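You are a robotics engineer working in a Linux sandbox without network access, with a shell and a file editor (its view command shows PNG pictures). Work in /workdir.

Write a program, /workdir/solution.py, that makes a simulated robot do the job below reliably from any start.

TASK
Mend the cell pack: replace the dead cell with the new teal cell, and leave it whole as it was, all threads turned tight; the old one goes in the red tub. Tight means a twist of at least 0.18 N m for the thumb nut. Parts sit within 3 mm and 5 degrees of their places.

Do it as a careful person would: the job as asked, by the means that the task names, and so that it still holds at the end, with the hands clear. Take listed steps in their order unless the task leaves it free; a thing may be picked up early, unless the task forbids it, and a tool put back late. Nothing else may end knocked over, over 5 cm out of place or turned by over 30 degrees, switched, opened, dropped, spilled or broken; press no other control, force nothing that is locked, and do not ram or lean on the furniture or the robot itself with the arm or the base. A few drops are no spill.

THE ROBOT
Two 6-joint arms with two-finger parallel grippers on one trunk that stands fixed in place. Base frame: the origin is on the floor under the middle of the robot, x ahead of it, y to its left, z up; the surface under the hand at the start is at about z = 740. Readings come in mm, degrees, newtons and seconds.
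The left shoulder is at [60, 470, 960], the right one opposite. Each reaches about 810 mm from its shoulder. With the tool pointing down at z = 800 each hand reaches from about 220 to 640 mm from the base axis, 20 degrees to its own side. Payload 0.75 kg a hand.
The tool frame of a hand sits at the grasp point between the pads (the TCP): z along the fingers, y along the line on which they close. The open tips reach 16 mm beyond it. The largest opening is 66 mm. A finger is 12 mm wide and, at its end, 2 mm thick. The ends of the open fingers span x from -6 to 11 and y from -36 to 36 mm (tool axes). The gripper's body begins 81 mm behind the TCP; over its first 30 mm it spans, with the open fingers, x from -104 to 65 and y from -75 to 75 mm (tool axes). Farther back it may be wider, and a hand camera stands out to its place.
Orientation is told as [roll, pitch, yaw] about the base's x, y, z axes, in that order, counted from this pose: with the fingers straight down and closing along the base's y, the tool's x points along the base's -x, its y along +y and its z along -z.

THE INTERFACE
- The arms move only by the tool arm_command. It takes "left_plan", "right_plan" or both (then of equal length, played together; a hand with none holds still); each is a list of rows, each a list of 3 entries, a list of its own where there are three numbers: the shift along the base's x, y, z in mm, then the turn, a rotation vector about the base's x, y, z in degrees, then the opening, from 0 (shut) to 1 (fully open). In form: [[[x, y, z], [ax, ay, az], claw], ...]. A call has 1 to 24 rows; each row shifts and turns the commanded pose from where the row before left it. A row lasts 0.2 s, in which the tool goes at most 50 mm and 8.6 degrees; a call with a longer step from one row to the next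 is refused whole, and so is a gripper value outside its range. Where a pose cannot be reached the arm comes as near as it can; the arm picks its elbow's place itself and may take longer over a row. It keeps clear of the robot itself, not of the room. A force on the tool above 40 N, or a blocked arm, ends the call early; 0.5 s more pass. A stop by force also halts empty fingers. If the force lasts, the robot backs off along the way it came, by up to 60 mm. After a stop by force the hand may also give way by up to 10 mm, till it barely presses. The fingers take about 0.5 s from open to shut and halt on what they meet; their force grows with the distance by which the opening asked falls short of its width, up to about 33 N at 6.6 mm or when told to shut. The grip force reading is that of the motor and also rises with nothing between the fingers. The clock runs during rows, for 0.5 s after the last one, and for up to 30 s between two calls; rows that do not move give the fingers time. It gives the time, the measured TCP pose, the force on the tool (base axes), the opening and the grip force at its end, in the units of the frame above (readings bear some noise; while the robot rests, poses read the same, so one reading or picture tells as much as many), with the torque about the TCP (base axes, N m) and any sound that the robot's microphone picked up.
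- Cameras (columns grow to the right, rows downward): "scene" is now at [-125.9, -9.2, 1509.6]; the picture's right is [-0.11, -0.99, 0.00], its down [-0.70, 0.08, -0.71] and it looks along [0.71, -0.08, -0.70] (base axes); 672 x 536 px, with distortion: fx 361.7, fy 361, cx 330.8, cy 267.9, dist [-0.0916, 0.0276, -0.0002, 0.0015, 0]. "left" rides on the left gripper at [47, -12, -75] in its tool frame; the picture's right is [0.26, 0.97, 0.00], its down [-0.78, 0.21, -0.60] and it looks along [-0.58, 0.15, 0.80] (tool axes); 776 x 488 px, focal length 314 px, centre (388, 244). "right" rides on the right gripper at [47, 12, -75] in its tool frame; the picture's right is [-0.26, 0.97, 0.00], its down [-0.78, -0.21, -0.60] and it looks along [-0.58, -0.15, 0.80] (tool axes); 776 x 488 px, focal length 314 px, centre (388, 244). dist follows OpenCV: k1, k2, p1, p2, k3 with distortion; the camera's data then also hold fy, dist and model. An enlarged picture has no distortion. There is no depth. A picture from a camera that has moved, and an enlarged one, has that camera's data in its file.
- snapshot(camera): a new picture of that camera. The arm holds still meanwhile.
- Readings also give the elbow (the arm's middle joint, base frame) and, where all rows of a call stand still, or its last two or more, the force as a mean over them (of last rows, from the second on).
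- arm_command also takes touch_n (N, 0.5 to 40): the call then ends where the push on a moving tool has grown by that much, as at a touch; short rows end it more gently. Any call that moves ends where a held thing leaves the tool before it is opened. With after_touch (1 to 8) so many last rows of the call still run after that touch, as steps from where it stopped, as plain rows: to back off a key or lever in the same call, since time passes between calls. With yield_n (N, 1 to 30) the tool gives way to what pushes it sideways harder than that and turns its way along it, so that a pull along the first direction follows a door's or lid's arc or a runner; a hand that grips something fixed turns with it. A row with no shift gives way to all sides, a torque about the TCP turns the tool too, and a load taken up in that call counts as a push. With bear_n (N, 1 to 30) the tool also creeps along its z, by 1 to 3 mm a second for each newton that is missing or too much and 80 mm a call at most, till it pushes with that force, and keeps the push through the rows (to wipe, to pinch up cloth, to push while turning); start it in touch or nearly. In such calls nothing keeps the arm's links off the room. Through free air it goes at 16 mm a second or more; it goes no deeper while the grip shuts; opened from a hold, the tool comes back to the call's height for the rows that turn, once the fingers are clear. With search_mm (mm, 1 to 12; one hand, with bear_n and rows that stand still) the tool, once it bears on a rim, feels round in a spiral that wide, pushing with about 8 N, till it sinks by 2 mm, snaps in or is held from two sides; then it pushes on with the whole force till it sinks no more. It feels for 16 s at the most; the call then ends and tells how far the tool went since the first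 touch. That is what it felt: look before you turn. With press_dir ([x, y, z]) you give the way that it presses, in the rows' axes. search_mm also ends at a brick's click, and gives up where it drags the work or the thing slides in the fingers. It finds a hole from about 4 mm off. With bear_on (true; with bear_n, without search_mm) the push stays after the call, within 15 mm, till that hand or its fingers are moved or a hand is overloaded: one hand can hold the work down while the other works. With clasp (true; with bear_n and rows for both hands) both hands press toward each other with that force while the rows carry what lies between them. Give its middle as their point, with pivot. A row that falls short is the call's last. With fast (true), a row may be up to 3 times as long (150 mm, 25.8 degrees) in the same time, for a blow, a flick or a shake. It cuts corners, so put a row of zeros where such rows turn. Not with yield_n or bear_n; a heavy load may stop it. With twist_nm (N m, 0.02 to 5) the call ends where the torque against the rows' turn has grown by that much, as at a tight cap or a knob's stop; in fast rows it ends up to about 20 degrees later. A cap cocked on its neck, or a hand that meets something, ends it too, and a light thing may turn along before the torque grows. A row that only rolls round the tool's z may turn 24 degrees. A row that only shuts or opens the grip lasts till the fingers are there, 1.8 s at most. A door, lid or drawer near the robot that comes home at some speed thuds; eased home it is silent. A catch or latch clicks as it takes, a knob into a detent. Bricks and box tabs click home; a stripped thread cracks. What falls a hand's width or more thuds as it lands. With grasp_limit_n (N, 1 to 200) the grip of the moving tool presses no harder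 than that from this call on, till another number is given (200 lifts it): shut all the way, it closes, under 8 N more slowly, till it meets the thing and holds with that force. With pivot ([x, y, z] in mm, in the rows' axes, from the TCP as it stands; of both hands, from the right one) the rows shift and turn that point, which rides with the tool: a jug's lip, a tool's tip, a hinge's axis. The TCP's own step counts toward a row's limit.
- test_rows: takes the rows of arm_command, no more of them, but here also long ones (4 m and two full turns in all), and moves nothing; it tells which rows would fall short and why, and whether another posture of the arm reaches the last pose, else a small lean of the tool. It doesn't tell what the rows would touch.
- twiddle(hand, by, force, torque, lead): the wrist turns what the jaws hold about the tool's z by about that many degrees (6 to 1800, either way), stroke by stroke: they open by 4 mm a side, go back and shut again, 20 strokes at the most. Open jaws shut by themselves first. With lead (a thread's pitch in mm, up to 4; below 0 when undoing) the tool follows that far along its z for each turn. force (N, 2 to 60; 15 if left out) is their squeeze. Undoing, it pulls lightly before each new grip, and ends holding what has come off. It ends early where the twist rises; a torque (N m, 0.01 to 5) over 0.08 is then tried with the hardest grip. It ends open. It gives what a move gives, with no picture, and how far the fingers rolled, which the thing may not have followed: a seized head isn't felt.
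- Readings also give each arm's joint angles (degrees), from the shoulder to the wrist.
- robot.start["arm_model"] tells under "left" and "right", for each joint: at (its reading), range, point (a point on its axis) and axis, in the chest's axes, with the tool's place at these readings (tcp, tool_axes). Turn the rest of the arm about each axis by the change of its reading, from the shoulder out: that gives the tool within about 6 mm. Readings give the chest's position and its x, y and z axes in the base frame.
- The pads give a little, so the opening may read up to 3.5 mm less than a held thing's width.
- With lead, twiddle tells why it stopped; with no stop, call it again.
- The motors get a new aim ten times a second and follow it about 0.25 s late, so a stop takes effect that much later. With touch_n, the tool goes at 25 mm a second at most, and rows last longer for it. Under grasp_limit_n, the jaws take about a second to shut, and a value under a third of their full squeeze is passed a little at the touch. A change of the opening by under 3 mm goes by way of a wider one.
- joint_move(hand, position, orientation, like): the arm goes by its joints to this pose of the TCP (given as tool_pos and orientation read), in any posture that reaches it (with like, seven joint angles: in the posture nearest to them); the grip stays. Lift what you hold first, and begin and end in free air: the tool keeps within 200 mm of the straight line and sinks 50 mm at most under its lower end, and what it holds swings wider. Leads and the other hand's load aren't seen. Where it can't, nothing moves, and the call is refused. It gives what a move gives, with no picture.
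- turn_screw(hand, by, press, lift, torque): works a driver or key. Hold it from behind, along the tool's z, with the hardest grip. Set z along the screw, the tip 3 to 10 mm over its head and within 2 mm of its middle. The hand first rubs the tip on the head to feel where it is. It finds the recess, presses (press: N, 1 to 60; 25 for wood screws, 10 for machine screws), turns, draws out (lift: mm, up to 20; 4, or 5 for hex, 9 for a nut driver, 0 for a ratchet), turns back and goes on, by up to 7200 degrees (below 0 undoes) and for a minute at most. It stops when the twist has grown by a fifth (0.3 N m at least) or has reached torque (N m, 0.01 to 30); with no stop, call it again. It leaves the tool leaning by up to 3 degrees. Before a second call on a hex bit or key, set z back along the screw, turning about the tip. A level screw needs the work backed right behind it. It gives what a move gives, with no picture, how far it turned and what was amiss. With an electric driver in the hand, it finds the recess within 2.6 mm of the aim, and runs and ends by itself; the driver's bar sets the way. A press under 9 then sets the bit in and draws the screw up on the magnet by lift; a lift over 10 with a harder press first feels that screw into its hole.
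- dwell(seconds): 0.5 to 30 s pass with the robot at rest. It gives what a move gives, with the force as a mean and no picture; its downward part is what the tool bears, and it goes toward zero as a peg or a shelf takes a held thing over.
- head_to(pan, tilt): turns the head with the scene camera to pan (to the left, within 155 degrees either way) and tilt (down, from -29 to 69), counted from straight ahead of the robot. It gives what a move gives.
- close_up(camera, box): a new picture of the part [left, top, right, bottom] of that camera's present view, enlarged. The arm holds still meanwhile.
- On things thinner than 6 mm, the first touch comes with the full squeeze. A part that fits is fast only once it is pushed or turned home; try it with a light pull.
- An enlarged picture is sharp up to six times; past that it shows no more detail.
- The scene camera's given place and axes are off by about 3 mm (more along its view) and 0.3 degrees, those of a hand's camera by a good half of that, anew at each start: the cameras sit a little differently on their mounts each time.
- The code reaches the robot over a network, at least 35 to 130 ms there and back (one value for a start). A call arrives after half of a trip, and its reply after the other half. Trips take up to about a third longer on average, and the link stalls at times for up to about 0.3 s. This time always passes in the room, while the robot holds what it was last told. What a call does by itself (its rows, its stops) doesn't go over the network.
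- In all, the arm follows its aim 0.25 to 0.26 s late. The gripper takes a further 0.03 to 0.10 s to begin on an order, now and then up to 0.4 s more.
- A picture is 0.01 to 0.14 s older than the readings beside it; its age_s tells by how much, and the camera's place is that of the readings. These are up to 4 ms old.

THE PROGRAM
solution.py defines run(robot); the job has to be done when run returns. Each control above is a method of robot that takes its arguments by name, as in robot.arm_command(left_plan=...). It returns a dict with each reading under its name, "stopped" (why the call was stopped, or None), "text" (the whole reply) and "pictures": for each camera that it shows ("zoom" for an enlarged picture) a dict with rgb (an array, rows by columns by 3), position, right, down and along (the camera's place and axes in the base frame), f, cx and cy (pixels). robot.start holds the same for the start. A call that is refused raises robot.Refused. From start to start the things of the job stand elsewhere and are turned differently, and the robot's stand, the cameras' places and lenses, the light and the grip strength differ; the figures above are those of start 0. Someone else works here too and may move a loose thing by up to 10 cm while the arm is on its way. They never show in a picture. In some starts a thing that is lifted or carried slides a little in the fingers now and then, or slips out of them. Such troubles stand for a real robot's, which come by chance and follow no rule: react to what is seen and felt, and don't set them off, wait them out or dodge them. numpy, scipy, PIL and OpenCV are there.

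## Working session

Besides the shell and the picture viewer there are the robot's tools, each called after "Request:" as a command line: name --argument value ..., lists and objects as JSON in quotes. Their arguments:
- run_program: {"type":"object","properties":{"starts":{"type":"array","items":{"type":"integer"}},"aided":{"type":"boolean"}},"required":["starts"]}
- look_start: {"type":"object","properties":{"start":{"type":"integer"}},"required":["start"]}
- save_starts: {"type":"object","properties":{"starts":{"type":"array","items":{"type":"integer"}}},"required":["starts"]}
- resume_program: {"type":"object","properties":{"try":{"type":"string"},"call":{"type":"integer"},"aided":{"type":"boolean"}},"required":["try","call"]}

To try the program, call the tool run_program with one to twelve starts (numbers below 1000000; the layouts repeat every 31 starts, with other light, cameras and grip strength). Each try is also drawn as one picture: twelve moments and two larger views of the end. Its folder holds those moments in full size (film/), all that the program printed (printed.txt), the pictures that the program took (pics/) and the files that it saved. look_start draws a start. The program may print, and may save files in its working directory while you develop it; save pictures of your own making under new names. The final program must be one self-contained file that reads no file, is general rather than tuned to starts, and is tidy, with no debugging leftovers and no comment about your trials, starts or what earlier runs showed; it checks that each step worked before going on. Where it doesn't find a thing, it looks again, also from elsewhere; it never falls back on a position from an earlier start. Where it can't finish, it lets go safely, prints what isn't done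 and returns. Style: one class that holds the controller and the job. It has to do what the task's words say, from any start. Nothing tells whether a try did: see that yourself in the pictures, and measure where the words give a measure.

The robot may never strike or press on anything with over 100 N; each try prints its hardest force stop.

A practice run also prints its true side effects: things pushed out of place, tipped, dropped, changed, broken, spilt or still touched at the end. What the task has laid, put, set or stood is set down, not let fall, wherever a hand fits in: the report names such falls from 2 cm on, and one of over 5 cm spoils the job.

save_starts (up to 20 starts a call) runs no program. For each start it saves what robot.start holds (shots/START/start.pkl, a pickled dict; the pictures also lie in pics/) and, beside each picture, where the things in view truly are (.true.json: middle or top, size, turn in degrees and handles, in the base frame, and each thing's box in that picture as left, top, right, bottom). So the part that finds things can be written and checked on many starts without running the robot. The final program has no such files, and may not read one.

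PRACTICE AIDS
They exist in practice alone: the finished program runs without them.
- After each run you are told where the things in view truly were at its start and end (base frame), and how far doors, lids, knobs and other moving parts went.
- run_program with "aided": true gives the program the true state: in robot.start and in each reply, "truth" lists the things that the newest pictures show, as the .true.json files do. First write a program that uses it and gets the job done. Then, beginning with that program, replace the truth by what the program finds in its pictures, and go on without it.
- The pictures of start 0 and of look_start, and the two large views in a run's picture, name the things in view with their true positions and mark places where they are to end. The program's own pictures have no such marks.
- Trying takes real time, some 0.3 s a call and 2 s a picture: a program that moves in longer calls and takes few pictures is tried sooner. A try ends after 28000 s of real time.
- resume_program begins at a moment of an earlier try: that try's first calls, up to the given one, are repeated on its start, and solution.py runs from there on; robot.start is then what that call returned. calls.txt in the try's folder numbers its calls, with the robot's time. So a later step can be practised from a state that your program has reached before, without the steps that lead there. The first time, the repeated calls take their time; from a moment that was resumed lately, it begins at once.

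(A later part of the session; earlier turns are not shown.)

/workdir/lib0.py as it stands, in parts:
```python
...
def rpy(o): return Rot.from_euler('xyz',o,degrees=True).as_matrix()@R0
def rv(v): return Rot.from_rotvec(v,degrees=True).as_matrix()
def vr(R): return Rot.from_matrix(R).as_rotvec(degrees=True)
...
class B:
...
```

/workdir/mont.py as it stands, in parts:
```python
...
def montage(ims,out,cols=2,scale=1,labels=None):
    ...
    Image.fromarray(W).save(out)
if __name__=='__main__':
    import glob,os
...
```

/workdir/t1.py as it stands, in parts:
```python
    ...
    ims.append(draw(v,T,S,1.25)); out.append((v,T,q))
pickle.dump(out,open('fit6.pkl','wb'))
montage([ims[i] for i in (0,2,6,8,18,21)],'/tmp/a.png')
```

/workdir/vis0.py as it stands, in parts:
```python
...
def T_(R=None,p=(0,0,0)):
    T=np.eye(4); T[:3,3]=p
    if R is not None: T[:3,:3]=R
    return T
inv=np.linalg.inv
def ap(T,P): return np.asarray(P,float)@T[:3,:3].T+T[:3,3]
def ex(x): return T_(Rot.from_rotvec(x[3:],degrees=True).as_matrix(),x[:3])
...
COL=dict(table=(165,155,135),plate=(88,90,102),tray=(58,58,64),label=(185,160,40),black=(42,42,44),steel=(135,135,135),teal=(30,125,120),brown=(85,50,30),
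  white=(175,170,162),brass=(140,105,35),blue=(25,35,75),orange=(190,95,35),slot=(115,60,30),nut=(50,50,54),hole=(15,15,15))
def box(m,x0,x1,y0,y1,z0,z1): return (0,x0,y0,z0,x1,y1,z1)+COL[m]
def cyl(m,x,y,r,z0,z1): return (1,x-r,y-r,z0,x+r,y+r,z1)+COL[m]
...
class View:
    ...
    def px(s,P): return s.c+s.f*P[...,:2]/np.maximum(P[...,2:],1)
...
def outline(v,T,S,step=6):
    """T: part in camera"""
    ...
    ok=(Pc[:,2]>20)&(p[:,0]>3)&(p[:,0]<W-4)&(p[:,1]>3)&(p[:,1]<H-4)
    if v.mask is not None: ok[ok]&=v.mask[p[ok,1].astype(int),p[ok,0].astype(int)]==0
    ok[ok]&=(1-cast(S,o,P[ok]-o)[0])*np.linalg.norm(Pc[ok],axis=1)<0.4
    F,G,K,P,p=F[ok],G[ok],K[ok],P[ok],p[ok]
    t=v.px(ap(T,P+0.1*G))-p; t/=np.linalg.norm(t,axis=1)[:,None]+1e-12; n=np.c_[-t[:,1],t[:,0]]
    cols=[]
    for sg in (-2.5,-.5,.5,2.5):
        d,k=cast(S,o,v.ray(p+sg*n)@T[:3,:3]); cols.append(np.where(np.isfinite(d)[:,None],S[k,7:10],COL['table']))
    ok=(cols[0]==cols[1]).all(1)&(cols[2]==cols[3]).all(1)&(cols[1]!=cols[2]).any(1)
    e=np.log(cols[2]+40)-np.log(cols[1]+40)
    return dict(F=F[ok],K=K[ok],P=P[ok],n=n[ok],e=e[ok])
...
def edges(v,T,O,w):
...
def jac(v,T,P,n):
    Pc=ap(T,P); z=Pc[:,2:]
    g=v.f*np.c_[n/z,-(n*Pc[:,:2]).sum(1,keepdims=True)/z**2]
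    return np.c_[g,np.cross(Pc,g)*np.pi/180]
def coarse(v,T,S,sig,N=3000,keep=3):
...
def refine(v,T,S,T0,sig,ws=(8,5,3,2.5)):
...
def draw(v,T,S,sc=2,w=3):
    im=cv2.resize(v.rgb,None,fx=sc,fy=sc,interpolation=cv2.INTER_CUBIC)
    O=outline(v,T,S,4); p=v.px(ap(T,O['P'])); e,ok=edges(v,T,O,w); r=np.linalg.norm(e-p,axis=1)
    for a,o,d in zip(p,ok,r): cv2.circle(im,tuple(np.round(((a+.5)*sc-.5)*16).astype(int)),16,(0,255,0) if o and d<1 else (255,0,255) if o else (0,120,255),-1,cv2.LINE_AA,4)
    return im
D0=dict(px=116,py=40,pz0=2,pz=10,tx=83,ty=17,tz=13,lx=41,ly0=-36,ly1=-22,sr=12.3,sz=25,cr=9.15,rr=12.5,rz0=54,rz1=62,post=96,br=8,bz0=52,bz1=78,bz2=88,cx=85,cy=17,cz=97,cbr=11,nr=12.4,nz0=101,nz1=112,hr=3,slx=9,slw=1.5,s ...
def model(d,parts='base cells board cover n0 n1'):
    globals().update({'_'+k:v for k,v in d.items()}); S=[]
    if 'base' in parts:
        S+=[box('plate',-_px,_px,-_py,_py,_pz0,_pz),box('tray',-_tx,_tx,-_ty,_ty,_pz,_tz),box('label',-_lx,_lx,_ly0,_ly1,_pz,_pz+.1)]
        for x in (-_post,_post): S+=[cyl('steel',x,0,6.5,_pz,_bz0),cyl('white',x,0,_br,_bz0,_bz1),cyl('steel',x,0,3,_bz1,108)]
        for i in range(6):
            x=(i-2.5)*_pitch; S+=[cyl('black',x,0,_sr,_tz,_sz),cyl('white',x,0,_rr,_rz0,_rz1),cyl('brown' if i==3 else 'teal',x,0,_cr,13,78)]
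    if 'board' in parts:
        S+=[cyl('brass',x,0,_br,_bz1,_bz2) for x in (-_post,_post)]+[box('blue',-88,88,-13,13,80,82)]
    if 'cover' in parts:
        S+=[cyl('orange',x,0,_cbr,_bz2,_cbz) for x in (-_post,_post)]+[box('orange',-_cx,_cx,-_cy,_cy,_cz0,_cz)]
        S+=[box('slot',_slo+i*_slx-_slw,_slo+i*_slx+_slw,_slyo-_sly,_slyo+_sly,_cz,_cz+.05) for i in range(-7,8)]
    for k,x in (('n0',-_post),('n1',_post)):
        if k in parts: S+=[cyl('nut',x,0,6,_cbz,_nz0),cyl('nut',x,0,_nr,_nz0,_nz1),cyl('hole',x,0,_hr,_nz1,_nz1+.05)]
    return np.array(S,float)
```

View /tmp/a.png

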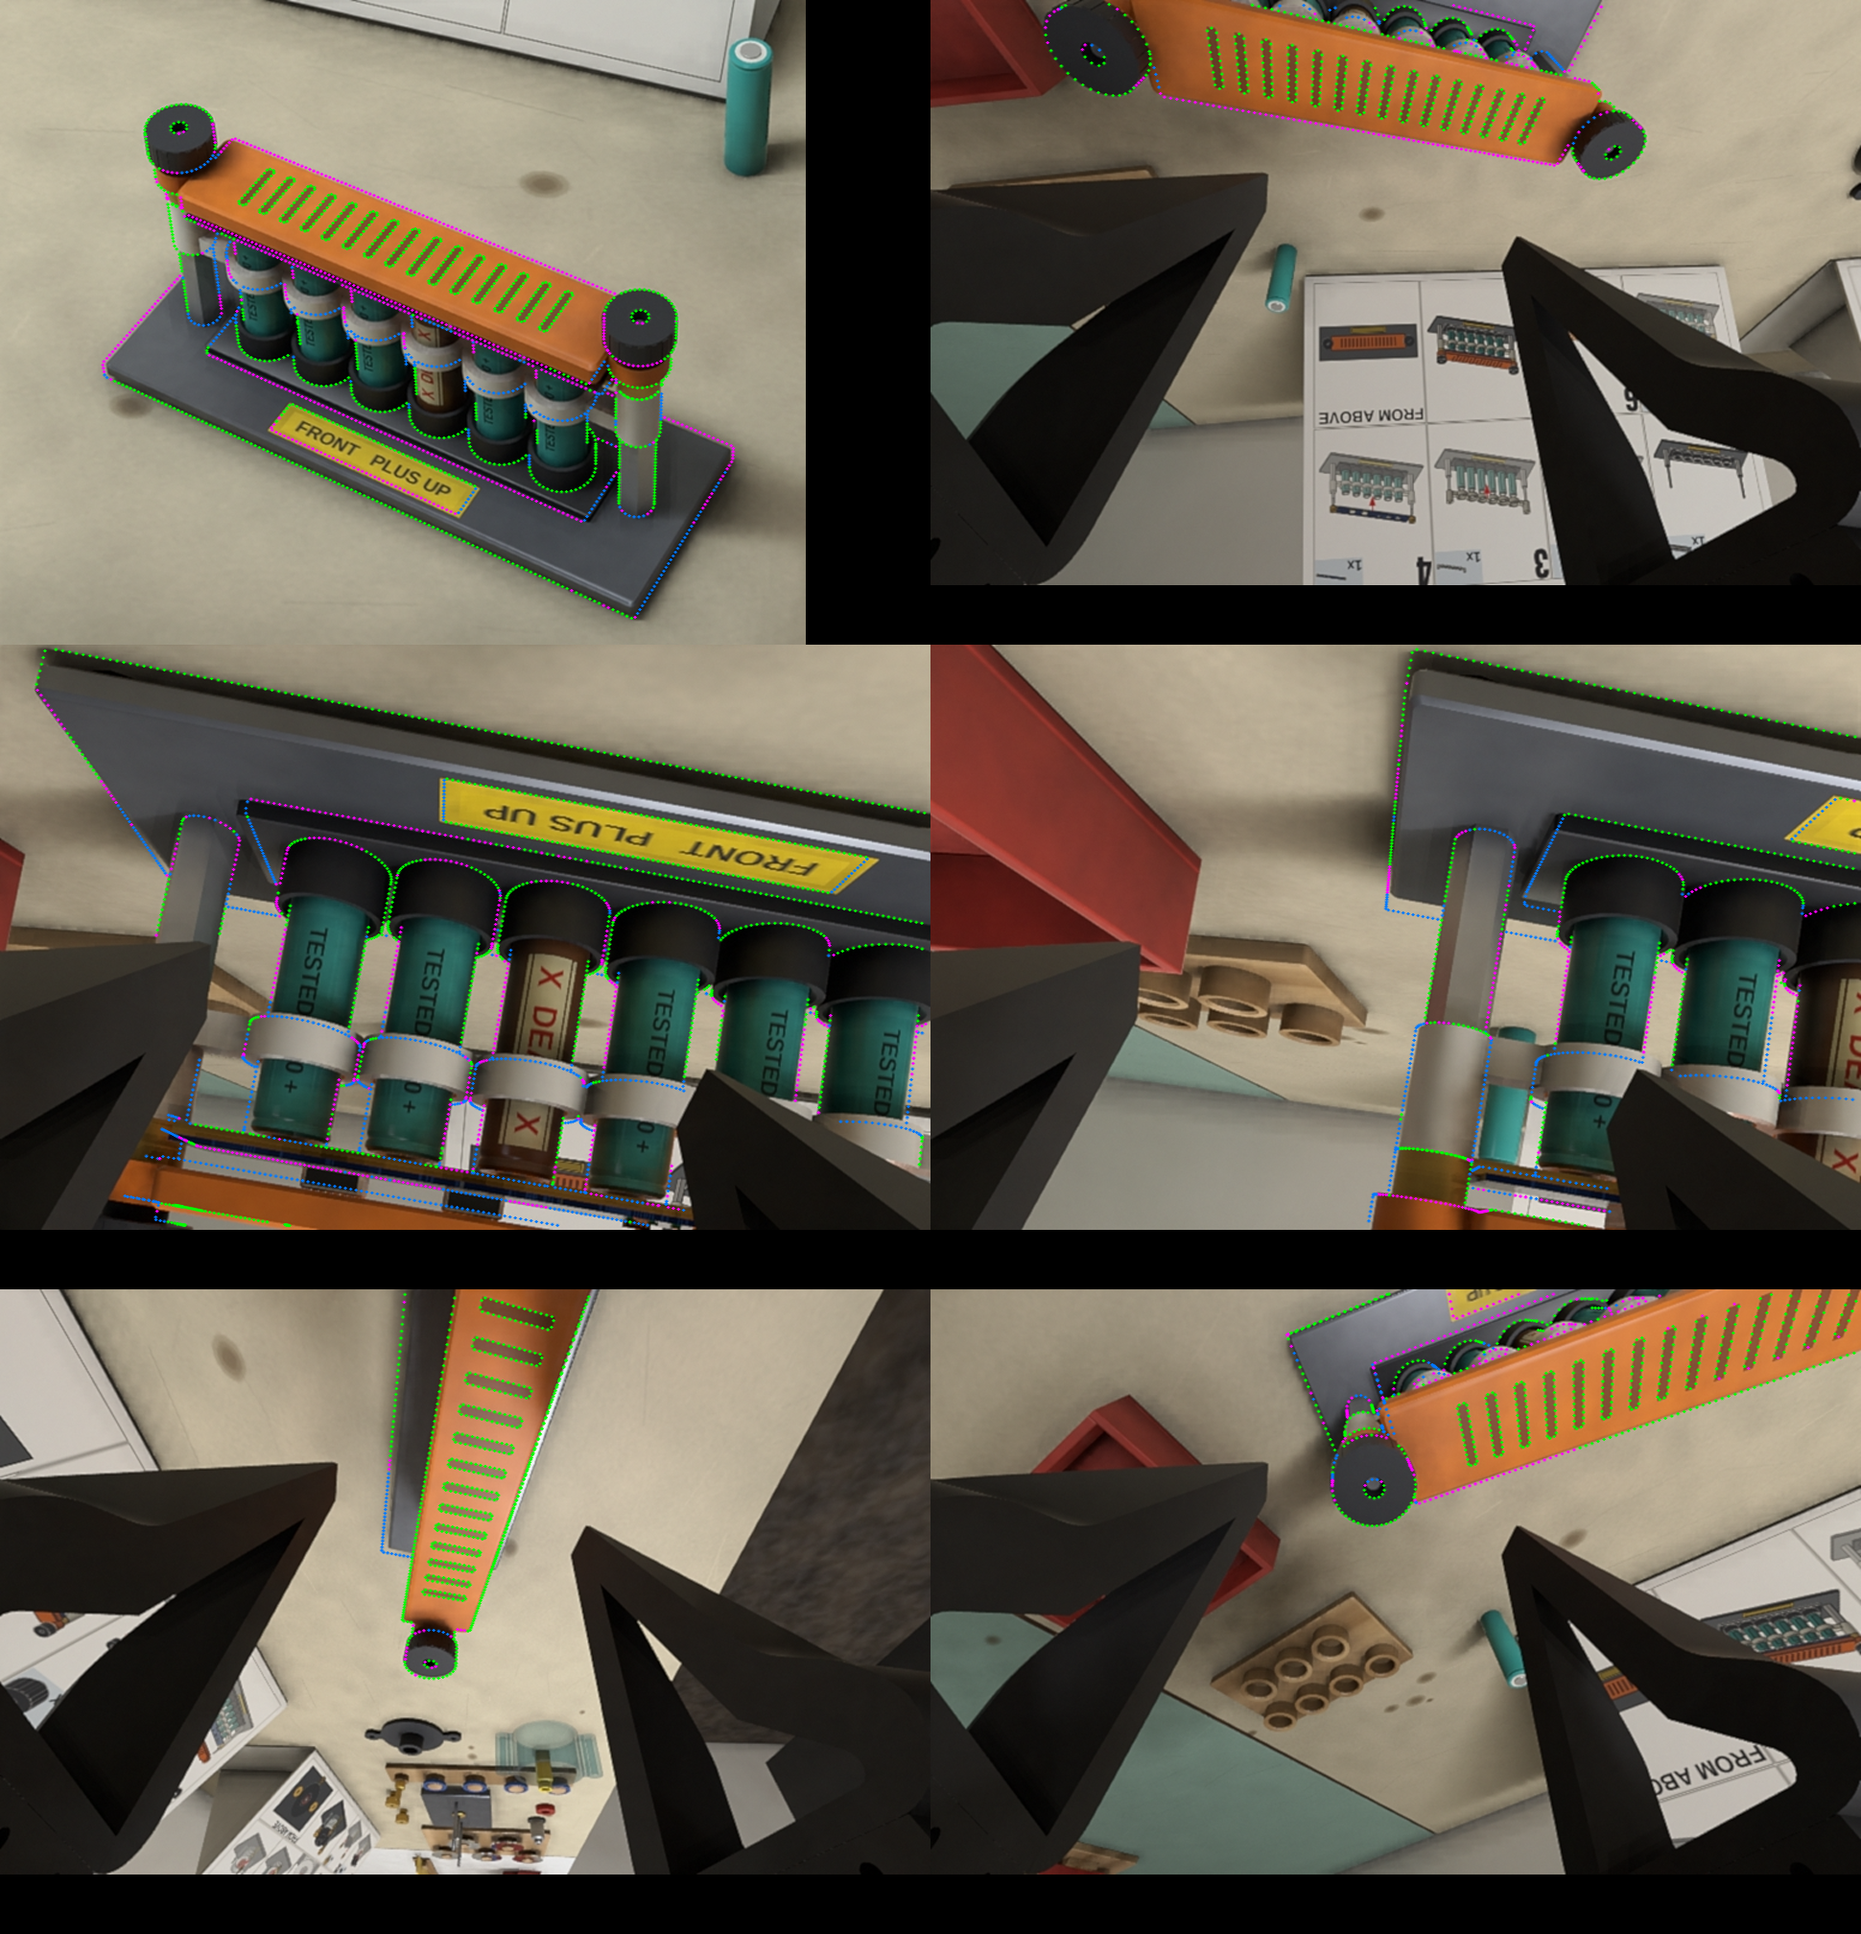

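```bash
cd /workdir && python3 - <<'E'
s=open('vis0.py').read()
s=s.replace("hole=(15,15,15))","hole=(15,15,15),any=(0,0,0))")
s=s.replace("&(cols[1]!=cols[2]).any(1)","&(cols[1]!=cols[2]).any(1)&cols[1].any(1)&cols[2].any(1)")
s=s.replace("box('plate',-_px,_px,-_py,_py,_pz0,_pz),","box('any',-117,117,-41,41,0,5),box('plate',-_px,_px,-_py,_py,5,_pz-_pb),box('plate',_pb-_px,_px-_pb,_pb-_py,_py-_pb,5,_pz),")
s=s.replace("[box('orange',-_cx,_cx,-_cy,_cy,_cz0,_cz)]","[box('orange',-_cx,_cx,-_cy,_cy,_cz0+_cb,_cz-_cb),box('orange',_cb-_cx,_cx-_cb,_cb-_cy,_cy-_cb,_cz0,_cz)]")
s=s.replace("D0=dict(px=116,py=40,pz0=2,pz=10,tx=83,ty=17,tz=13,lx=41,","D0=dict(pb=1,cb=1,px=116,py=40,pz=9,tx=82,ty=16,tz=13,lx=42,")
s=s.replace("cyl('steel',x,0,6.5,_pz,_bz0)","cyl('any',x,0,7,_pz,_bz0)").replace("cyl('black',x,0,_sr,_tz,_sz),","cyl('black',x,0,_sr,_tz,_sz),")
open('vis0.py','w').write(s)
E
cat > ba.py <<'E'
from vis0 import *
import pickle
np.set_printoptions(precision=2,suppress=True,linewidth=200)
def bundle(obs,model,D,fixed,ws=(6,5,4,3,3,2.5),prior=1.5):
    """obs: list of [view,T,parts]"""
    keys=[k for k in D if k not in fixed]; D=dict(D); Dp=dict(D)
    for w in ws:
        data=[]
        for o in obs:
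            v,T,parts=o; S=model(D,parts); O=outline(v,T,S,4); e,ok=edges(v,T,O,w); data.append((O['F'][ok],O['K'][ok],O['n'][ok],e[ok],len(ok)))
        for it in range(4):
            n=len(keys); A=np.zeros((n+6*len(obs),)*2); b=np.zeros(len(A)); rs=[]
            for i,((v,T,parts),(F,K,nn,e,N)) in enumerate(zip(obs,data)):
                pts=lambda S:S[K,1:4]+F*(S[K,4:7]-S[K,1:4])
                P=pts(model(D,parts)); r=((v.px(ap(T,P))-e)*nn).sum(1); J=jac(v,T,P,nn); g=J[:,:3]@T[:3,:3]
                Jd=np.array([((pts(model({**D,k:D[k]+.01},parts))-P)*g).sum(1)*100 for k in keys]).T
                J=np.c_[Jd,J]; wt=1/(1+(r/(w/3))**2)**2/4; ix=np.r_[np.arange(n),n+6*i+np.arange(6)]
                A[np.ix_(ix,ix)]+=J.T@(J*wt[:,None]); b[ix]+=J.T@(wt*r); rs.append((np.abs(r)<1).sum()/N)
            A[:n,:n]+=np.eye(n)/prior**2; b[:n]+=np.array([D[k]-Dp[k] for k in keys])/prior**2; A+=np.eye(len(A))*1e-2
            x=-np.linalg.solve(A,b)
            for k,d in zip(keys,x): D[k]+=d
            for i,o in enumerate(obs): o[1]=ex(x[n+6*i:n+6*i+6])@o[1]
    sd=np.sqrt(np.diag(inv(A)))
    print(np.array(rs)); print(' '.join('%s=%.2f(%.2f)'%(k,D[k],s) for k,s in zip(keys,sd) if s<1.2))
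    return D
if __name__=='__main__':
    out=pickle.load(open('fit6.pkl','rb'))
    obs=[[v,T,'base cells board cover n0 n1'] for i,(v,T,q) in enumerate(out) if q['n']>300 and i not in (10,13,14,15,16)]
    D=bundle(obs,model,D0,('post','cz'))
    from mont import montage
    montage([draw(o[0],o[1],model(D),1.25) for o in [obs[i] for i in (0,4,6,11)]],'/tmp/a.png')
E
time python3 ba.py
```

```text
[0.87 0.95 0.84 0.78 0.84 0.76 0.79 0.73 0.75 0.78 0.76 0.96 0.92 0.89 0.95 0.99 0.99 0.97 0.7 ]
pb=0.64(0.20) cb=0.76(0.11) px=115.55(0.18) py=39.98(0.14) pz=9.59(0.10) tx=84.71(0.10) ty=15.43(0.09) tz=13.64(0.09) lx=42.04(0.08) ly0=-36.48(0.09) ly1=-21.21(0.10) sr=12.34(0.04) sz=25.67(0.11) cr=8.88(0.02) rr=13.34(0.07) rz0=52.43(0.08) rz1=62.62(0.23) br=7.90(0.07) bz0=52.31(0.32) bz1=78.56(0.10) bz2=88.41(0.10) cx=87.29(0.19) cy=16.95(0.05) cbr=10.75(0.09) nr=12.74(0.05) nz0=101.50(0.14) nz1=111.84(0.11) hr=3.18(0.11) slx=9.01(0.01) slw=1.47(0.02) sly=9.97(0.05) pitch=25.98(0.02) slo=-0.03(0.06) slyo=0.07(0.06) cz0=88.58(0.07) cbz=97.47(0.18)
real	0m20.379s
user	0m23.622s
sys	0m1.734s
```

View /tmp/a.png

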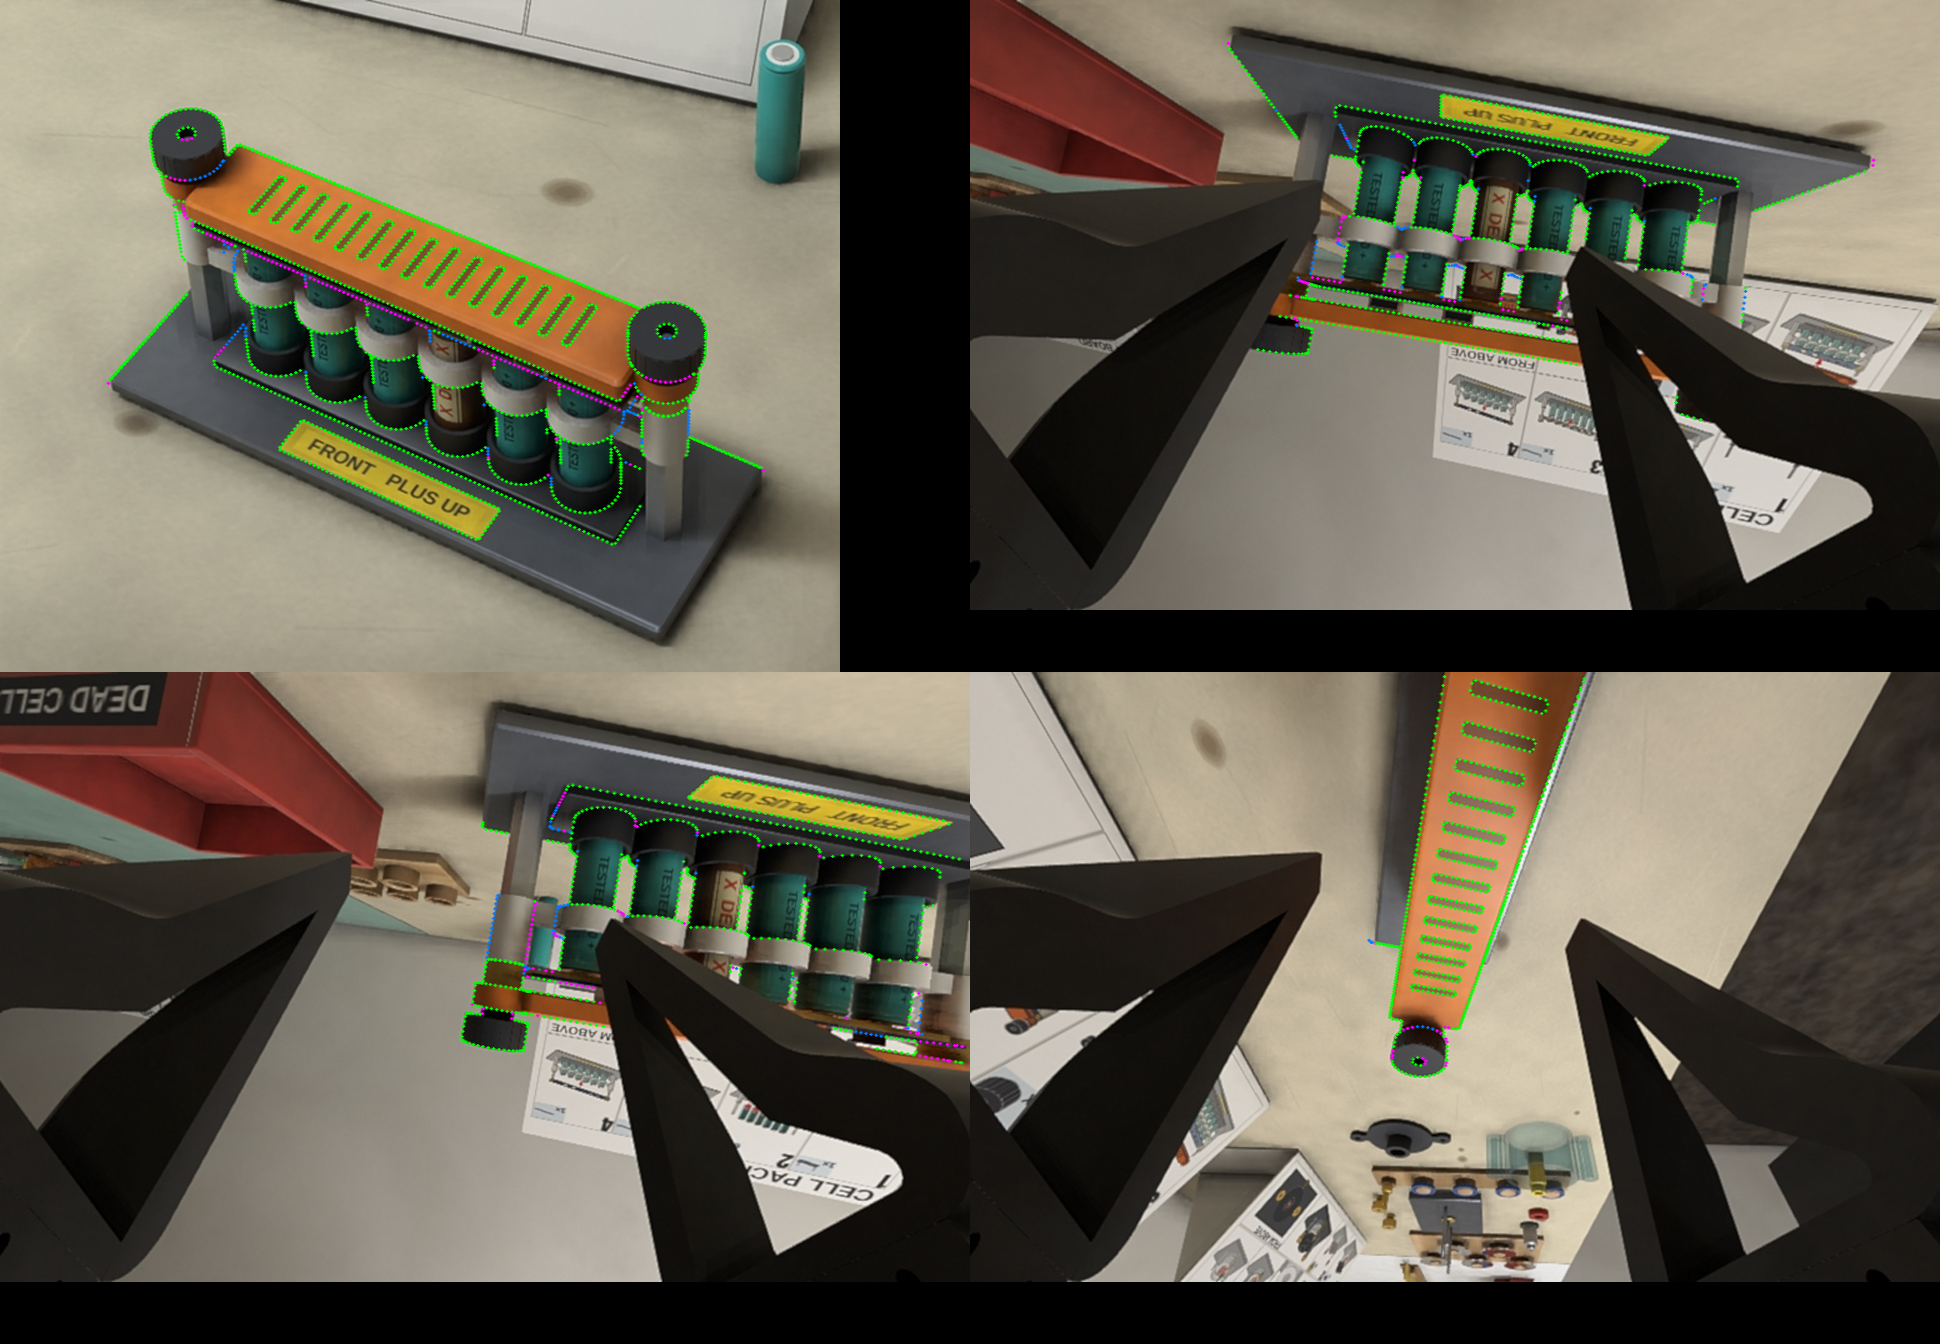

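```bash
cd /workdir && cat >> vis0.py <<'E'
D0.update(pb=.7,cb=.8,px=115.8,py=40,pz=9.1,tx=84.8,ty=15.5,tz=13.1,lx=42,ly0=-36.5,ly1=-21.2,sr=12.3,sz=25.1,cr=8.95,rr=13.3,rz0=52,rz1=62,br=7.95,cx=87.3,cy=17,cbr=10.8,nr=12.7,nz0=101,nz1=111.4,hr=3.15,cz=96.55,cz0=88.1,cbz=97)
E
cat > t2.py <<'E'
import re,numpy as np,pickle
from scipy.optimize import least_squares
from lib0 import *
rows=[]
for run in ('005_start12','006_start5'):
    rr=[]
    for l in open(f'runs/{run}/printed.txt'):
        m=re.findall(r'\[([^\]]*)\]',l)
        if len(m)==5: rr.append([np.array(eval(x)) for x in m])
    def fk(q,x):
        q=np.array(q); R=rv([0,0,-q[0]]); p=np.array([x[0],x[1],x[2]])
        R=R@rv([0,q[1],0]); p=p+R@[x[3],0,x[4]]; e=p
        R=R@rv([0,q[3],0]); p=p+R@[x[5],0,x[6]]
        R=R@rv([0,0,-q[4]])@rv([0,q[5],0])@rv([0,0,-q[6]]); p=p+R@[0,0,x[7]]
        return p,R
    f=lambda x:np.concatenate([fk(r[4],x)[0]-r[0] for r in rr])
    s=least_squares(f,[60,470,960,60,300,0,300,200]); print(s.x,np.std(s.fun))
    print(np.std([vr(fk(r[4],s.x)[1]@rpy(r[1]).T) for r in rr],0),np.mean([vr(fk(r[4],s.x)[1]@rpy(r[1]).T) for r in rr],0))
for s in (0,1,2,5,12):
    st=pickle.load(open(f'shots/{s}/start.pkl','rb'))
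    for h in ('left','right'):
        m=st['arm_model'][h]; P=np.array(m['point'])
        pic=st['pictures'][h]; R=rpy(st[h+'_orientation'])
        print(s,h,np.linalg.norm(P[3]-P[1]).round(1),np.linalg.norm(P[5]-P[3]).round(1),np.linalg.norm(m['tcp']-P[5]).round(1),np.linalg.norm(st[h+'_elbow']-P[1]-[0,0,960]).round(1),R.T@(pic['position']-st[h+'_tool_pos']),(R.T@pic['along']*100),(R.T@pic['right']*100))
E
python3 t2.py
```

```text
[ 60.24 469.87 955.9   59.81 300.03   0.16 299.59 195.55] 0.2775847198854478
[0.06 0.05 0.05] [ 0.04  0.01 -0.04]
[ 59.5  470.16 959.8   59.91 300.2   -0.11 300.17 199.54] 0.23303931844123663
[0.06 0.06 0.05] [ 0.04  0.02 -0.04]
0 left 305.9 300.0 199.7 307.4 [ 46.11 -12.65 -76.07] [-57.59  15.34  80.3 ] [25.59 96.67 -0.11]
0 right 305.8 300.0 199.7 306.4 [ 47.67  13.49 -76.2 ] [-57.58 -15.16  80.33] [-25.64  96.66  -0.15]
1 left 305.9 300.0 199.7 305.6 [ 46.77 -13.04 -76.21] [-57.69  15.28  80.25] [25.65 96.65  0.03]
1 right 305.9 299.9 199.8 307.9 [ 46.77  13.27 -76.31] [-57.62 -15.12  80.32] [-25.46  96.71  -0.07]
2 left 305.8 300.0 199.7 305.9 [ 46.93 -11.63 -76.28] [-57.59  15.2   80.33] [25.52 96.68  0.  ]
2 right 305.8 300.0 199.7 307.8 [ 48.53  12.17 -76.35] [-57.69 -15.37  80.22] [-25.69  96.64   0.05]
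5 left 305.9 300.0 199.7 307.4 [ 47.3  -13.1  -76.28] [-57.67  15.16  80.27] [25.46 96.71  0.03]
5 right 305.8 300.0 199.7 307.9 [ 46.9   12.67 -76.15] [-57.71 -15.37  80.2 ] [-25.65  96.66   0.07]
12 left 305.9 300.0 199.8 303.6 [ 46.67 -12.13 -76.34] [-57.75  15.27  80.2 ] [25.63 96.66  0.04]
12 right 305.8 300.1 199.8 303.3 [ 47.94  12.69 -76.19] [-57.86 -15.14  80.16] [-25.49  96.7   -0.13]
```

```bash
cd /workdir && cat > kin0.py <<'E'
from vis0 import *
from lib0 import rv,vr,rpy
AX=np.array([[0,0,-1],[0,1,0],[0,1,0],[0,0,-1],[0,1,0],[0,0,-1.]])
LK=np.array([[0,0,0],[60,0,300],[0,0,300],[0,0,0],[0,0,0],[0,0,199.7]])
def fk(q,full=False):
    R=np.eye(3);p=np.array([60,470,960.]);A=[];P=[]
    for a,l,x in zip(AX,LK,q):
        A.append(R@a);P.append(p);R=R@rv(a*x);p=p+R@l
    if full: return T_(R,p),np.array(A),np.array(P)
    return T_(R,p)
def Jq(q):
    T,A,P=fk(q,True); return np.c_[np.cross(A,T[:3,3]-P)*np.pi/180,A].T
def diff(A,B): return np.r_[A[:3,3]-B[:3,3],vr(A[:3,:3]@B[:3,:3].T)]
def ik(T,q):
    q=np.array(q,float)
    for i in range(10): q+=np.linalg.solve(Jq(q),diff(T,fk(q)))
    return q
E
cat > t3.py <<'E'
from kin0 import *
import pickle,sys
S=model(D0)
for run,W in (('006_start5',T_(rv([0,0,-106.4]),[475.3,215.4,740])),('005_start12',T_(rv([0,0,-99.3]),[464.7,239,740]))):
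    log=pickle.load(open(f'runs/{run}/log.pkl','rb'))
    mx=np.percentile([l['pic']['rgb'].max(2) for l in log if l['cam']=='left' and l['pic']['f']<320],85,axis=0)
    mask=cv2.dilate((mx<85).astype(np.uint8),np.ones((9,9),np.uint8))
    for l in log:
        if l['cam']!='left' or l['pic']['f']>320: continue
        v=View(l['pic'],mask); r=l['r']
        T0=inv(v.T)@W; sig=np.array([7,7,7,3,3,3.])
        T=coarse(v,T0,S,sig); T,q=refine(v,T,S,T0,sig*2)
        Tr=T_(rpy(r['left_orientation']),r['left_tool_pos']); Tt=W@inv(T)@inv(v.T)@Tr
        qr=np.array(r['left_joint angles'])[[0,1,3,4,5,6]]
        F=np.r_[np.array(r['left_contact_force'])*.18/np.pi,r['left_moment']]
        if q['good']>.6 and q['n']>250: print(l['tag'],'%.2f'%q['good'],qr,diff(Tt,Tr),ik(Tt,qr)-ik(Tr,qr),Jq(qr).T@F)
E
python3 t3.py
```

```text
1 0.94 [32.8 21.7 85.8 -3.5 63.  17.9] [ 3.37 -1.37 -0.79  5.44 -3.7  -2.78] [ 2.54  0.65 -0.35 -7.25 -0.09  2.  ] [-0.34 -0.18 -4.22 -0.15 -2.87  0.01]
2 0.84 [ 36.5   9.7 109.4 -10.4  41.8  26.9] [ 3.57 -5.42  0.34  4.71 -3.38 -4.05] [ 2.47  0.99 -0.83 -7.39  0.39  2.1 ] [-0.2  -0.54 -3.46 -0.19 -1.73  0.03]
3 0.78 [ 42.6   8.  132.8 -86.1  16.7 105.7] [ -2.64 -17.81   1.15   2.82  -2.97  -5.96] [ 2.51  1.12 -0.69 -7.22  1.01  2.06] [-0.3  -1.44 -2.01 -0.16  0.34  0.08]
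4 0.82 [  45.1   19.1  138.7 -134.9   31.8  159.1] [ -7.24 -25.53   1.34   1.44  -1.56  -7.04] [ 2.31  0.71 -0.99 -4.72 -0.07 -0.54] [-0.73 -2.37 -0.93  0.1   0.8   0.07]
5 0.78 [  56.5   24.4  126.2 -110.8   32.2  142.9] [ -7.56 -24.28   2.53   1.5   -2.39  -6.72] [ 2.02  0.92 -1.13 -5.1   0.05 -0.45] [-1.01 -0.62  2.46  0.5   0.42 -0.07]
6 0.76 [  27.4   17.1  141.9 -162.3   29.7  171.9] [ -6.01 -26.12  -0.44   1.62  -0.92  -7.38] [ 2.37  0.65 -0.82 -5.37 -0.15  0.03] [ 0.73  2.59 -1.23 -0.22 -0.32  0.05]
7 0.79 [  24.6    9.2  135.3 -106.9    5.   113.6] [ -1.89 -16.02  -1.46   3.19  -1.6   -6.42] [ 2.35  0.9  -0.59 -6.82  0.66  1.45] [ 0.71  0.69  0.06 -0.06 -0.2  -0.05]
8 0.77 [ 24.4   9.2 134.3 -86.    4.6  92.5] [ -1.37 -15.78  -1.31   3.35  -1.67  -6.38] [ 2.42  0.92 -0.67 -8.95  0.66  3.56] [-0.34  0.92  0.37 -0.03 -0.   -0.04]
9 0.78 [ 24.    9.1 133.8 -69.6   3.9  74.1] [ -1.19 -15.02  -0.92   3.46  -1.66  -6.33] [ 2.37  0.83 -0.72 -9.66  0.62  4.2 ] [-0.01  0.75  0.47 -0.02  0.2  -0.03]
10 0.79 [ 23.5   9.2 133.2 -56.8   3.2  58.2] [ -1.2  -14.7   -0.65   3.49  -1.59  -6.2 ] [ 2.35  0.76 -0.8  -9.81  0.64  4.43] [-0.53  0.59  0.54 -0.05  0.49 -0.05]
11 0.80 [ 23.5   9.1 133.1 -56.2   3.2  57.8] [ -1.35 -14.99  -0.65   3.5   -1.56  -6.16] [ 2.41  0.76 -0.81 -9.33  0.7   4.03] [-0.26  0.89  0.56 -0.05  0.37 -0.05]
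12 0.79 [ 23.5   9.1 132.9 -52.    3.2  53.7] [ -1.18 -14.92  -0.63   3.54  -1.52  -6.17] [ 2.39  0.78 -0.89 -8.7   0.7   3.36] [-0.49  0.84  1.53 -0.07  0.62 -0.08]
14 0.90 [ 31.8  30.7  78.4  -0.1  71.  106.2] [ 1.81 -0.43 -1.97  5.5  -3.25 -3.09] [ 2.53  0.62 -0.4  -6.75  0.16  1.66] [-0.15  1.55  4.75  0.02  2.85  0.02]
15 0.91 [ 41.8  37.7  66.    0.   76.2 115.8] [ 1.64 -0.88 -3.27  5.08 -4.3  -2.47] [ 2.48  0.8  -0.53 -6.84  0.15  1.64] [-0.53  1.7   5.32 -0.29  3.63 -0.07]
16 0.91 [41.6 38.  65.5  0.3 76.5 55.2] [ 2.91 -0.3  -2.95  5.33 -4.17 -2.38] [ 2.37  1.1  -1.14 -6.92  0.7   1.57] [-0.39 -1.79 -2.39 -0.07 -1.06  0.03]
17 0.95 [41.5 38.1 66.2  0.1 76.3 -4.7] [ 4.11 -1.   -2.76  5.28 -4.43 -2.49] [ 2.4   1.21 -1.36 -7.07  0.58  1.62] [-0.15 -1.12 -3.19  0.01 -2.12 -0.01]
19 0.99 [ 31.5  30.7  78.4   0.2  71.  -74.8] [ 4.23 -1.67 -2.47  5.59 -3.58 -3.01] [ 2.6   1.01 -1.   -7.02  0.11  1.88] [ 0.79  0.46 -3.54  0.4  -3.11  0.04]
20 0.99 [ 31.5  26.5  65.1  -0.1  88.  -74.4] [ 4.62 -1.18 -2.02  5.97 -3.7  -1.03] [ 2.68  1.12 -1.16 -7.04  0.27  1.83] [-0.33  0.06 -3.18 -0.22 -2.7  -0.01]
21 0.98 [ 31.6  30.8  79.4   0.   70.5 -74.7] [ 4.34 -1.23 -2.11  5.52 -3.7  -3.09] [ 2.57  0.87 -0.82 -7.06 -0.05  1.93] [-0.27  1.12  4.32 -0.07  2.67 -0.  ]
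22 0.70 [  31.3   31.    78.1    0.1   70.8 -134.8] [ 8.23  5.53 -2.57  6.16 -0.99 -3.23] [ 1.29  2.58 -3.75 -6.01  3.58 -0.2 ] [ 0.13 -1.66 -2.95  0.13 -1.39  0.02]
hi 0.95 [29.8 23.6 78.2 -0.1 78.4 20.7] [ 1.94 -1.63 -2.34  0.92 -0.66 -2.  ] [ 0.54  0.5  -0.34 -1.16 -0.29 -1.23] [ 0.14 -0.95 -1.94  0.13 -1.02 -0.01]
mid 0.92 [29.7 27.  85.2  0.2 68.1 20.6] [ 2.03 -1.45 -2.22  0.88 -0.67 -2.17] [ 0.5   0.52 -0.41 -1.19 -0.25 -1.22] [0.58 1.34 3.19 0.17 1.58 0.02]
nutL 0.92 [17.9 22.1 92.8  0.3 65.   8.7] [ 1.72 -1.69 -2.    0.88 -0.43 -2.26] [ 0.57  0.45 -0.3  -1.06 -0.28 -1.24] [ 0.22  1.85  0.1   0.18 -0.99  0.06]
nutR 0.93 [39.9 35.  71.1  0.  74.2 30.6] [ 2.29 -1.62 -2.57  0.93 -0.85 -1.97] [ 0.47  0.69 -0.7  -1.32 -0.06 -1.14] [ 0.08 -0.34 -0.62 -0.01 -0.43 -0.01]
nutR2 0.93 [ 39.7  35.   72.    0.2  73.4 120.6] [ 1.54  3.12 -3.01  1.48 -0.85 -2.17] [ 0.29  0.22  0.23 -1.78 -0.17 -1.35] [ 0.56 -0.72 -3.55  0.14 -2.38 -0.01]
along2 0.98 [ 29.5  26.3  85.7   0.2  67.7 110.3] [ 1.45  2.83 -2.01  1.28 -0.64 -2.27] [ 0.22  0.16  0.16 -1.54 -0.26 -1.47] [-0.19  1.45  0.24 -0.16 -0.69 -0.02]
x 0.92 [29.7 26.6 85.3 -0.1 68.1 20.7] [ 2.   -1.38 -2.35  0.91 -0.64 -2.14] [ 0.5   0.54 -0.41 -1.2  -0.24 -1.19] [-0.39 -1.89 -1.35 -0.11 -0.02 -0.01]
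along 0.97 [ 29.7  26.7  85.2  -0.3  67.8 -69. ] [-2.22 -2.22 -2.23  1.15 -0.02 -2.24] [ 0.8   0.36 -0.13 -1.08  0.33 -1.04] [-0.54  0.42  1.85 -0.14  1.26  0.03]
nutL2 0.94 [ 17.9  22.1  92.2   0.1  65.6 -81.1] [-1.98 -2.48 -2.27  1.09  0.37 -2.3 ] [ 0.8   0.4  -0.17 -1.01  0.46 -1.08] [ 0.22  0.61 -3.27  0.12 -2.35  0.04]
```

```bash
cd /workdir && cat > t4.py <<'E'
from kin0 import *
import pickle,sys,os
from scipy.optimize import least_squares
S=model(D0)
for run,W in (('006_start5',T_(rv([0,0,-106.4]),[475.3,215.4,740])),('005_start12',T_(rv([0,0,-99.3]),[464.7,239,740]))):
    log=pickle.load(open(f'runs/{run}/log.pkl','rb'))
    mx=np.percentile([l['pic']['rgb'].max(2) for l in log if l['cam']=='left' and l['pic']['f']<320],85,axis=0)
    mask=cv2.dilate((mx<85).astype(np.uint8),np.ones((9,9),np.uint8))
    if os.path.exists(run+'.pk'): data=pickle.load(open(run+'.pk','rb'))
    else:
      data=[]
      for l in log:
        if l['cam']!='left' or l['pic']['f']>320: continue
        v=View(l['pic'],mask); r=l['r']
        T0=inv(v.T)@W; sig=np.array([7,7,7,3,3,3.])
        T=coarse(v,T0,S,sig); T,q=refine(v,T,S,T0,sig*2)
        Tr=T_(rpy(r['left_orientation']),r['left_tool_pos'])
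        qr=ik(Tr,np.array(r['left_joint angles'])[[0,1,3,4,5,6]])
        if q['good']>.72 and q['n']>250: data.append((l['tag'],qr,inv(Tr)@v.T,T))
      pickle.dump(data,open(run+'.pk','wb'))
    def grav(q):
        T,A,P=fk(q,True); c=ap(T,[-8,0,-110]); 
        return np.cross(A,c-P)[:,2]/np.array([300,300,300,100,100,100])
    for mode in (0,1,2):
        def res(x):
            o=[]
            for t,q,M,T in data:
                Wx=W@ex(np.r_[x[12:14],0,0,0,x[14]])
                dq=x[:6]+(x[15:21]*grav(q) if mode>=1 else 0)
                B=ex(np.r_[0,0,x[21],x[22],x[23],0]) if mode==2 else np.eye(4)
                Mx=ex(x[6:12])@M
                o.append(diff(Wx@B@inv(T)@inv(Mx),fk(q+dq)))
            return np.array(o)
        sg=np.r_[[5]*6,[2]*3,[.2]*3,.4,.4,.3,[1]*6,1,.2,.2]
        s=least_squares(lambda x:np.r_[(res(x)/[.3,.3,.3,.1,.1,.1]).ravel(),x/sg],np.zeros(24))
        print(mode,s.x,res(s.x).std(0))
        if mode<=1:
            for d,r in zip(data,res(s.x)): print(d[0],r)
E
python3 t4.py
```

```text
0 [ 2.38  0.66 -0.56 -6.58  0.15  1.09 -0.4   1.87  0.79 -0.35  0.02 -0.   -0.2  -0.48 -0.3   0.    0.    0.    0.    0.    0.    0.    0.    0.  ] [0.56 0.61 0.56 0.13 0.15 0.12]
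1 [-1.16 -0.77 -0.08 -0.05 -0.33  0.12]
2 [-0.2  -0.52 -0.41  0.06 -0.07  0.07]
3 [-0.32  0.45 -1.24  0.09 -0.24  0.09]
4 [0.4  0.93 0.23 0.25 0.09 0.14]
5 [ 1.17  1.06 -0.65  0.27  0.19  0.08]
6 [ 0.12  0.54  0.42  0.13  0.03 -0.12]
7 [-0.39  0.63 -0.7  -0.01 -0.06 -0.13]
8 [-0.04  0.07 -0.42  0.   -0.13 -0.18]
9 [ 0.32  0.33  0.26  0.03 -0.17 -0.18]
10 [ 0.6   0.5   0.81  0.01 -0.14 -0.07]
11 [ 0.43  0.22  0.78  0.   -0.11 -0.04]
12 [ 0.69  0.2   0.88  0.02 -0.08 -0.06]
14 [ 0.2  -0.96  0.42  0.07 -0.39  0.02]
15 [ 0.49 -0.43 -0.52  0.16 -0.44  0.05]
16 [ 0.15 -0.82 -0.32  0.14 -0.08  0.14]
17 [-0.33 -0.58 -0.19  0.18 -0.01  0.14]
19 [-0.55 -0.29  0.06  0.32 -0.07  0.16]
20 [-0.87 -0.84  0.09  0.4  -0.    0.18]
21 [-0.51  0.12  0.4   0.28 -0.19  0.2 ]
1 [ 2.42  0.34  0.   -6.63  0.23  1.09 -0.44  1.85  1.44 -0.32  0.02 -0.   -0.23 -0.6  -0.33 -0.   -0.15  0.57 -0.66  0.02 -0.04  0.    0.    0.  ] [0.6  0.53 0.6  0.11 0.15 0.12]
1 [-1.27 -0.5  -0.28 -0.   -0.3   0.11]
2 [-0.38 -0.17 -0.69  0.15 -0.05  0.05]
3 [-0.58  0.44 -1.38  0.15 -0.21  0.02]
4 [0.55 0.48 0.29 0.25 0.1  0.12]
5 [ 0.98  0.57 -0.58  0.28  0.18 -0.01]
6 [ 0.52  0.56  0.45  0.15  0.05 -0.08]
7 [-0.49  0.69 -0.76 -0.01  0.01 -0.13]
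8 [-0.11  0.1  -0.43 -0.01 -0.08 -0.18]
9 [ 0.3   0.37  0.28  0.01 -0.13 -0.17]
10 [ 0.6   0.57  0.84 -0.02 -0.12 -0.05]
11 [ 0.43  0.3   0.81 -0.02 -0.09 -0.03]
12 [ 0.69  0.29  0.91 -0.   -0.06 -0.05]
14 [ 0.39 -0.9   0.52  0.07 -0.36  0.02]
15 [ 0.62 -0.39 -0.37  0.15 -0.42  0.05]
16 [ 0.2  -0.69 -0.21  0.17 -0.08  0.14]
17 [-0.37 -0.52 -0.1   0.16 -0.01  0.15]
19 [-0.51 -0.42  0.12  0.22 -0.06  0.18]
20 [-0.85 -0.98 -0.02  0.31  0.04  0.17]
21 [-0.44 -0.02  0.47  0.17 -0.19  0.22]
2 [ 2.2   0.36 -0.39 -6.4   0.05  1.21 -0.34  1.52  1.57 -0.14  0.03 -0.   -0.22 -0.76 -0.04  0.    0.05 -0.1  -0.25  0.01 -0.01  0.79 -0.02 -0.53] [0.35 0.27 0.4  0.07 0.1  0.1 ]
0 [ 0.53  0.23  0.08 -1.36 -0.02 -1.2  -2.82 -1.28  0.07  0.29 -0.28  0.   -0.05 -0.1  -0.05  0.    0.    0.    0.    0.    0.    0.    0.    0.  ] [0.25 0.2  0.24 0.09 0.08 0.06]
hi [-0.53 -0.17 -0.   -0.05 -0.05 -0.02]
mid [-0.02  0.05  0.11 -0.02 -0.09  0.05]
nutL [-0.21 -0.2   0.22 -0.06 -0.11  0.01]
nutR [ 0.19  0.01 -0.07  0.07 -0.03  0.11]
nutR2 [ 0.18  0.41 -0.6   0.08  0.07 -0.07]
along2 [ 0.1   0.03  0.24 -0.19  0.05 -0.06]
x [-0.08  0.12 -0.04  0.   -0.06  0.07]
along [ 0.03  0.02  0.14  0.13  0.01 -0.04]
nutL2 [ 0.38 -0.3  -0.01  0.04  0.14 -0.04]
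1 [ 0.54 -0.34  0.01 -1.37  0.14 -1.24 -2.77 -1.29  1.12  0.3  -0.26  0.   -0.09 -0.19 -0.08 -0.   -0.3  -0.02  0.11  0.44 -0.    0.    0.    0.  ] [0.24 0.19 0.19 0.08 0.08 0.06]
hi [-0.42 -0.22 -0.   -0.04 -0.05 -0.03]
mid [-0.05  0.09  0.11 -0.01 -0.08  0.05]
nutL [-0.24 -0.15  0.08 -0.04 -0.07  0.01]
nutR [ 0.17 -0.02  0.22  0.06 -0.06  0.11]
nutR2 [ 0.22  0.34 -0.42  0.05  0.04 -0.07]
along2 [ 0.11  0.05  0.14 -0.18  0.06 -0.06]
x [-0.11  0.15 -0.04  0.01 -0.05  0.07]
along [ 0.   -0.    0.1   0.11  0.01 -0.04]
nutL2 [ 0.42 -0.32 -0.21  0.03  0.16 -0.05]
2 [ 0.44  0.07 -0.11 -1.22  0.23 -1.36 -2.78 -1.28  0.8   0.3  -0.25  0.   -0.09 -0.21 -0.05  0.   -0.09 -0.03  0.09  0.43 -0.    0.22 -0.11 -0.1 ] [0.21 0.18 0.19 0.08 0.08 0.06]
```

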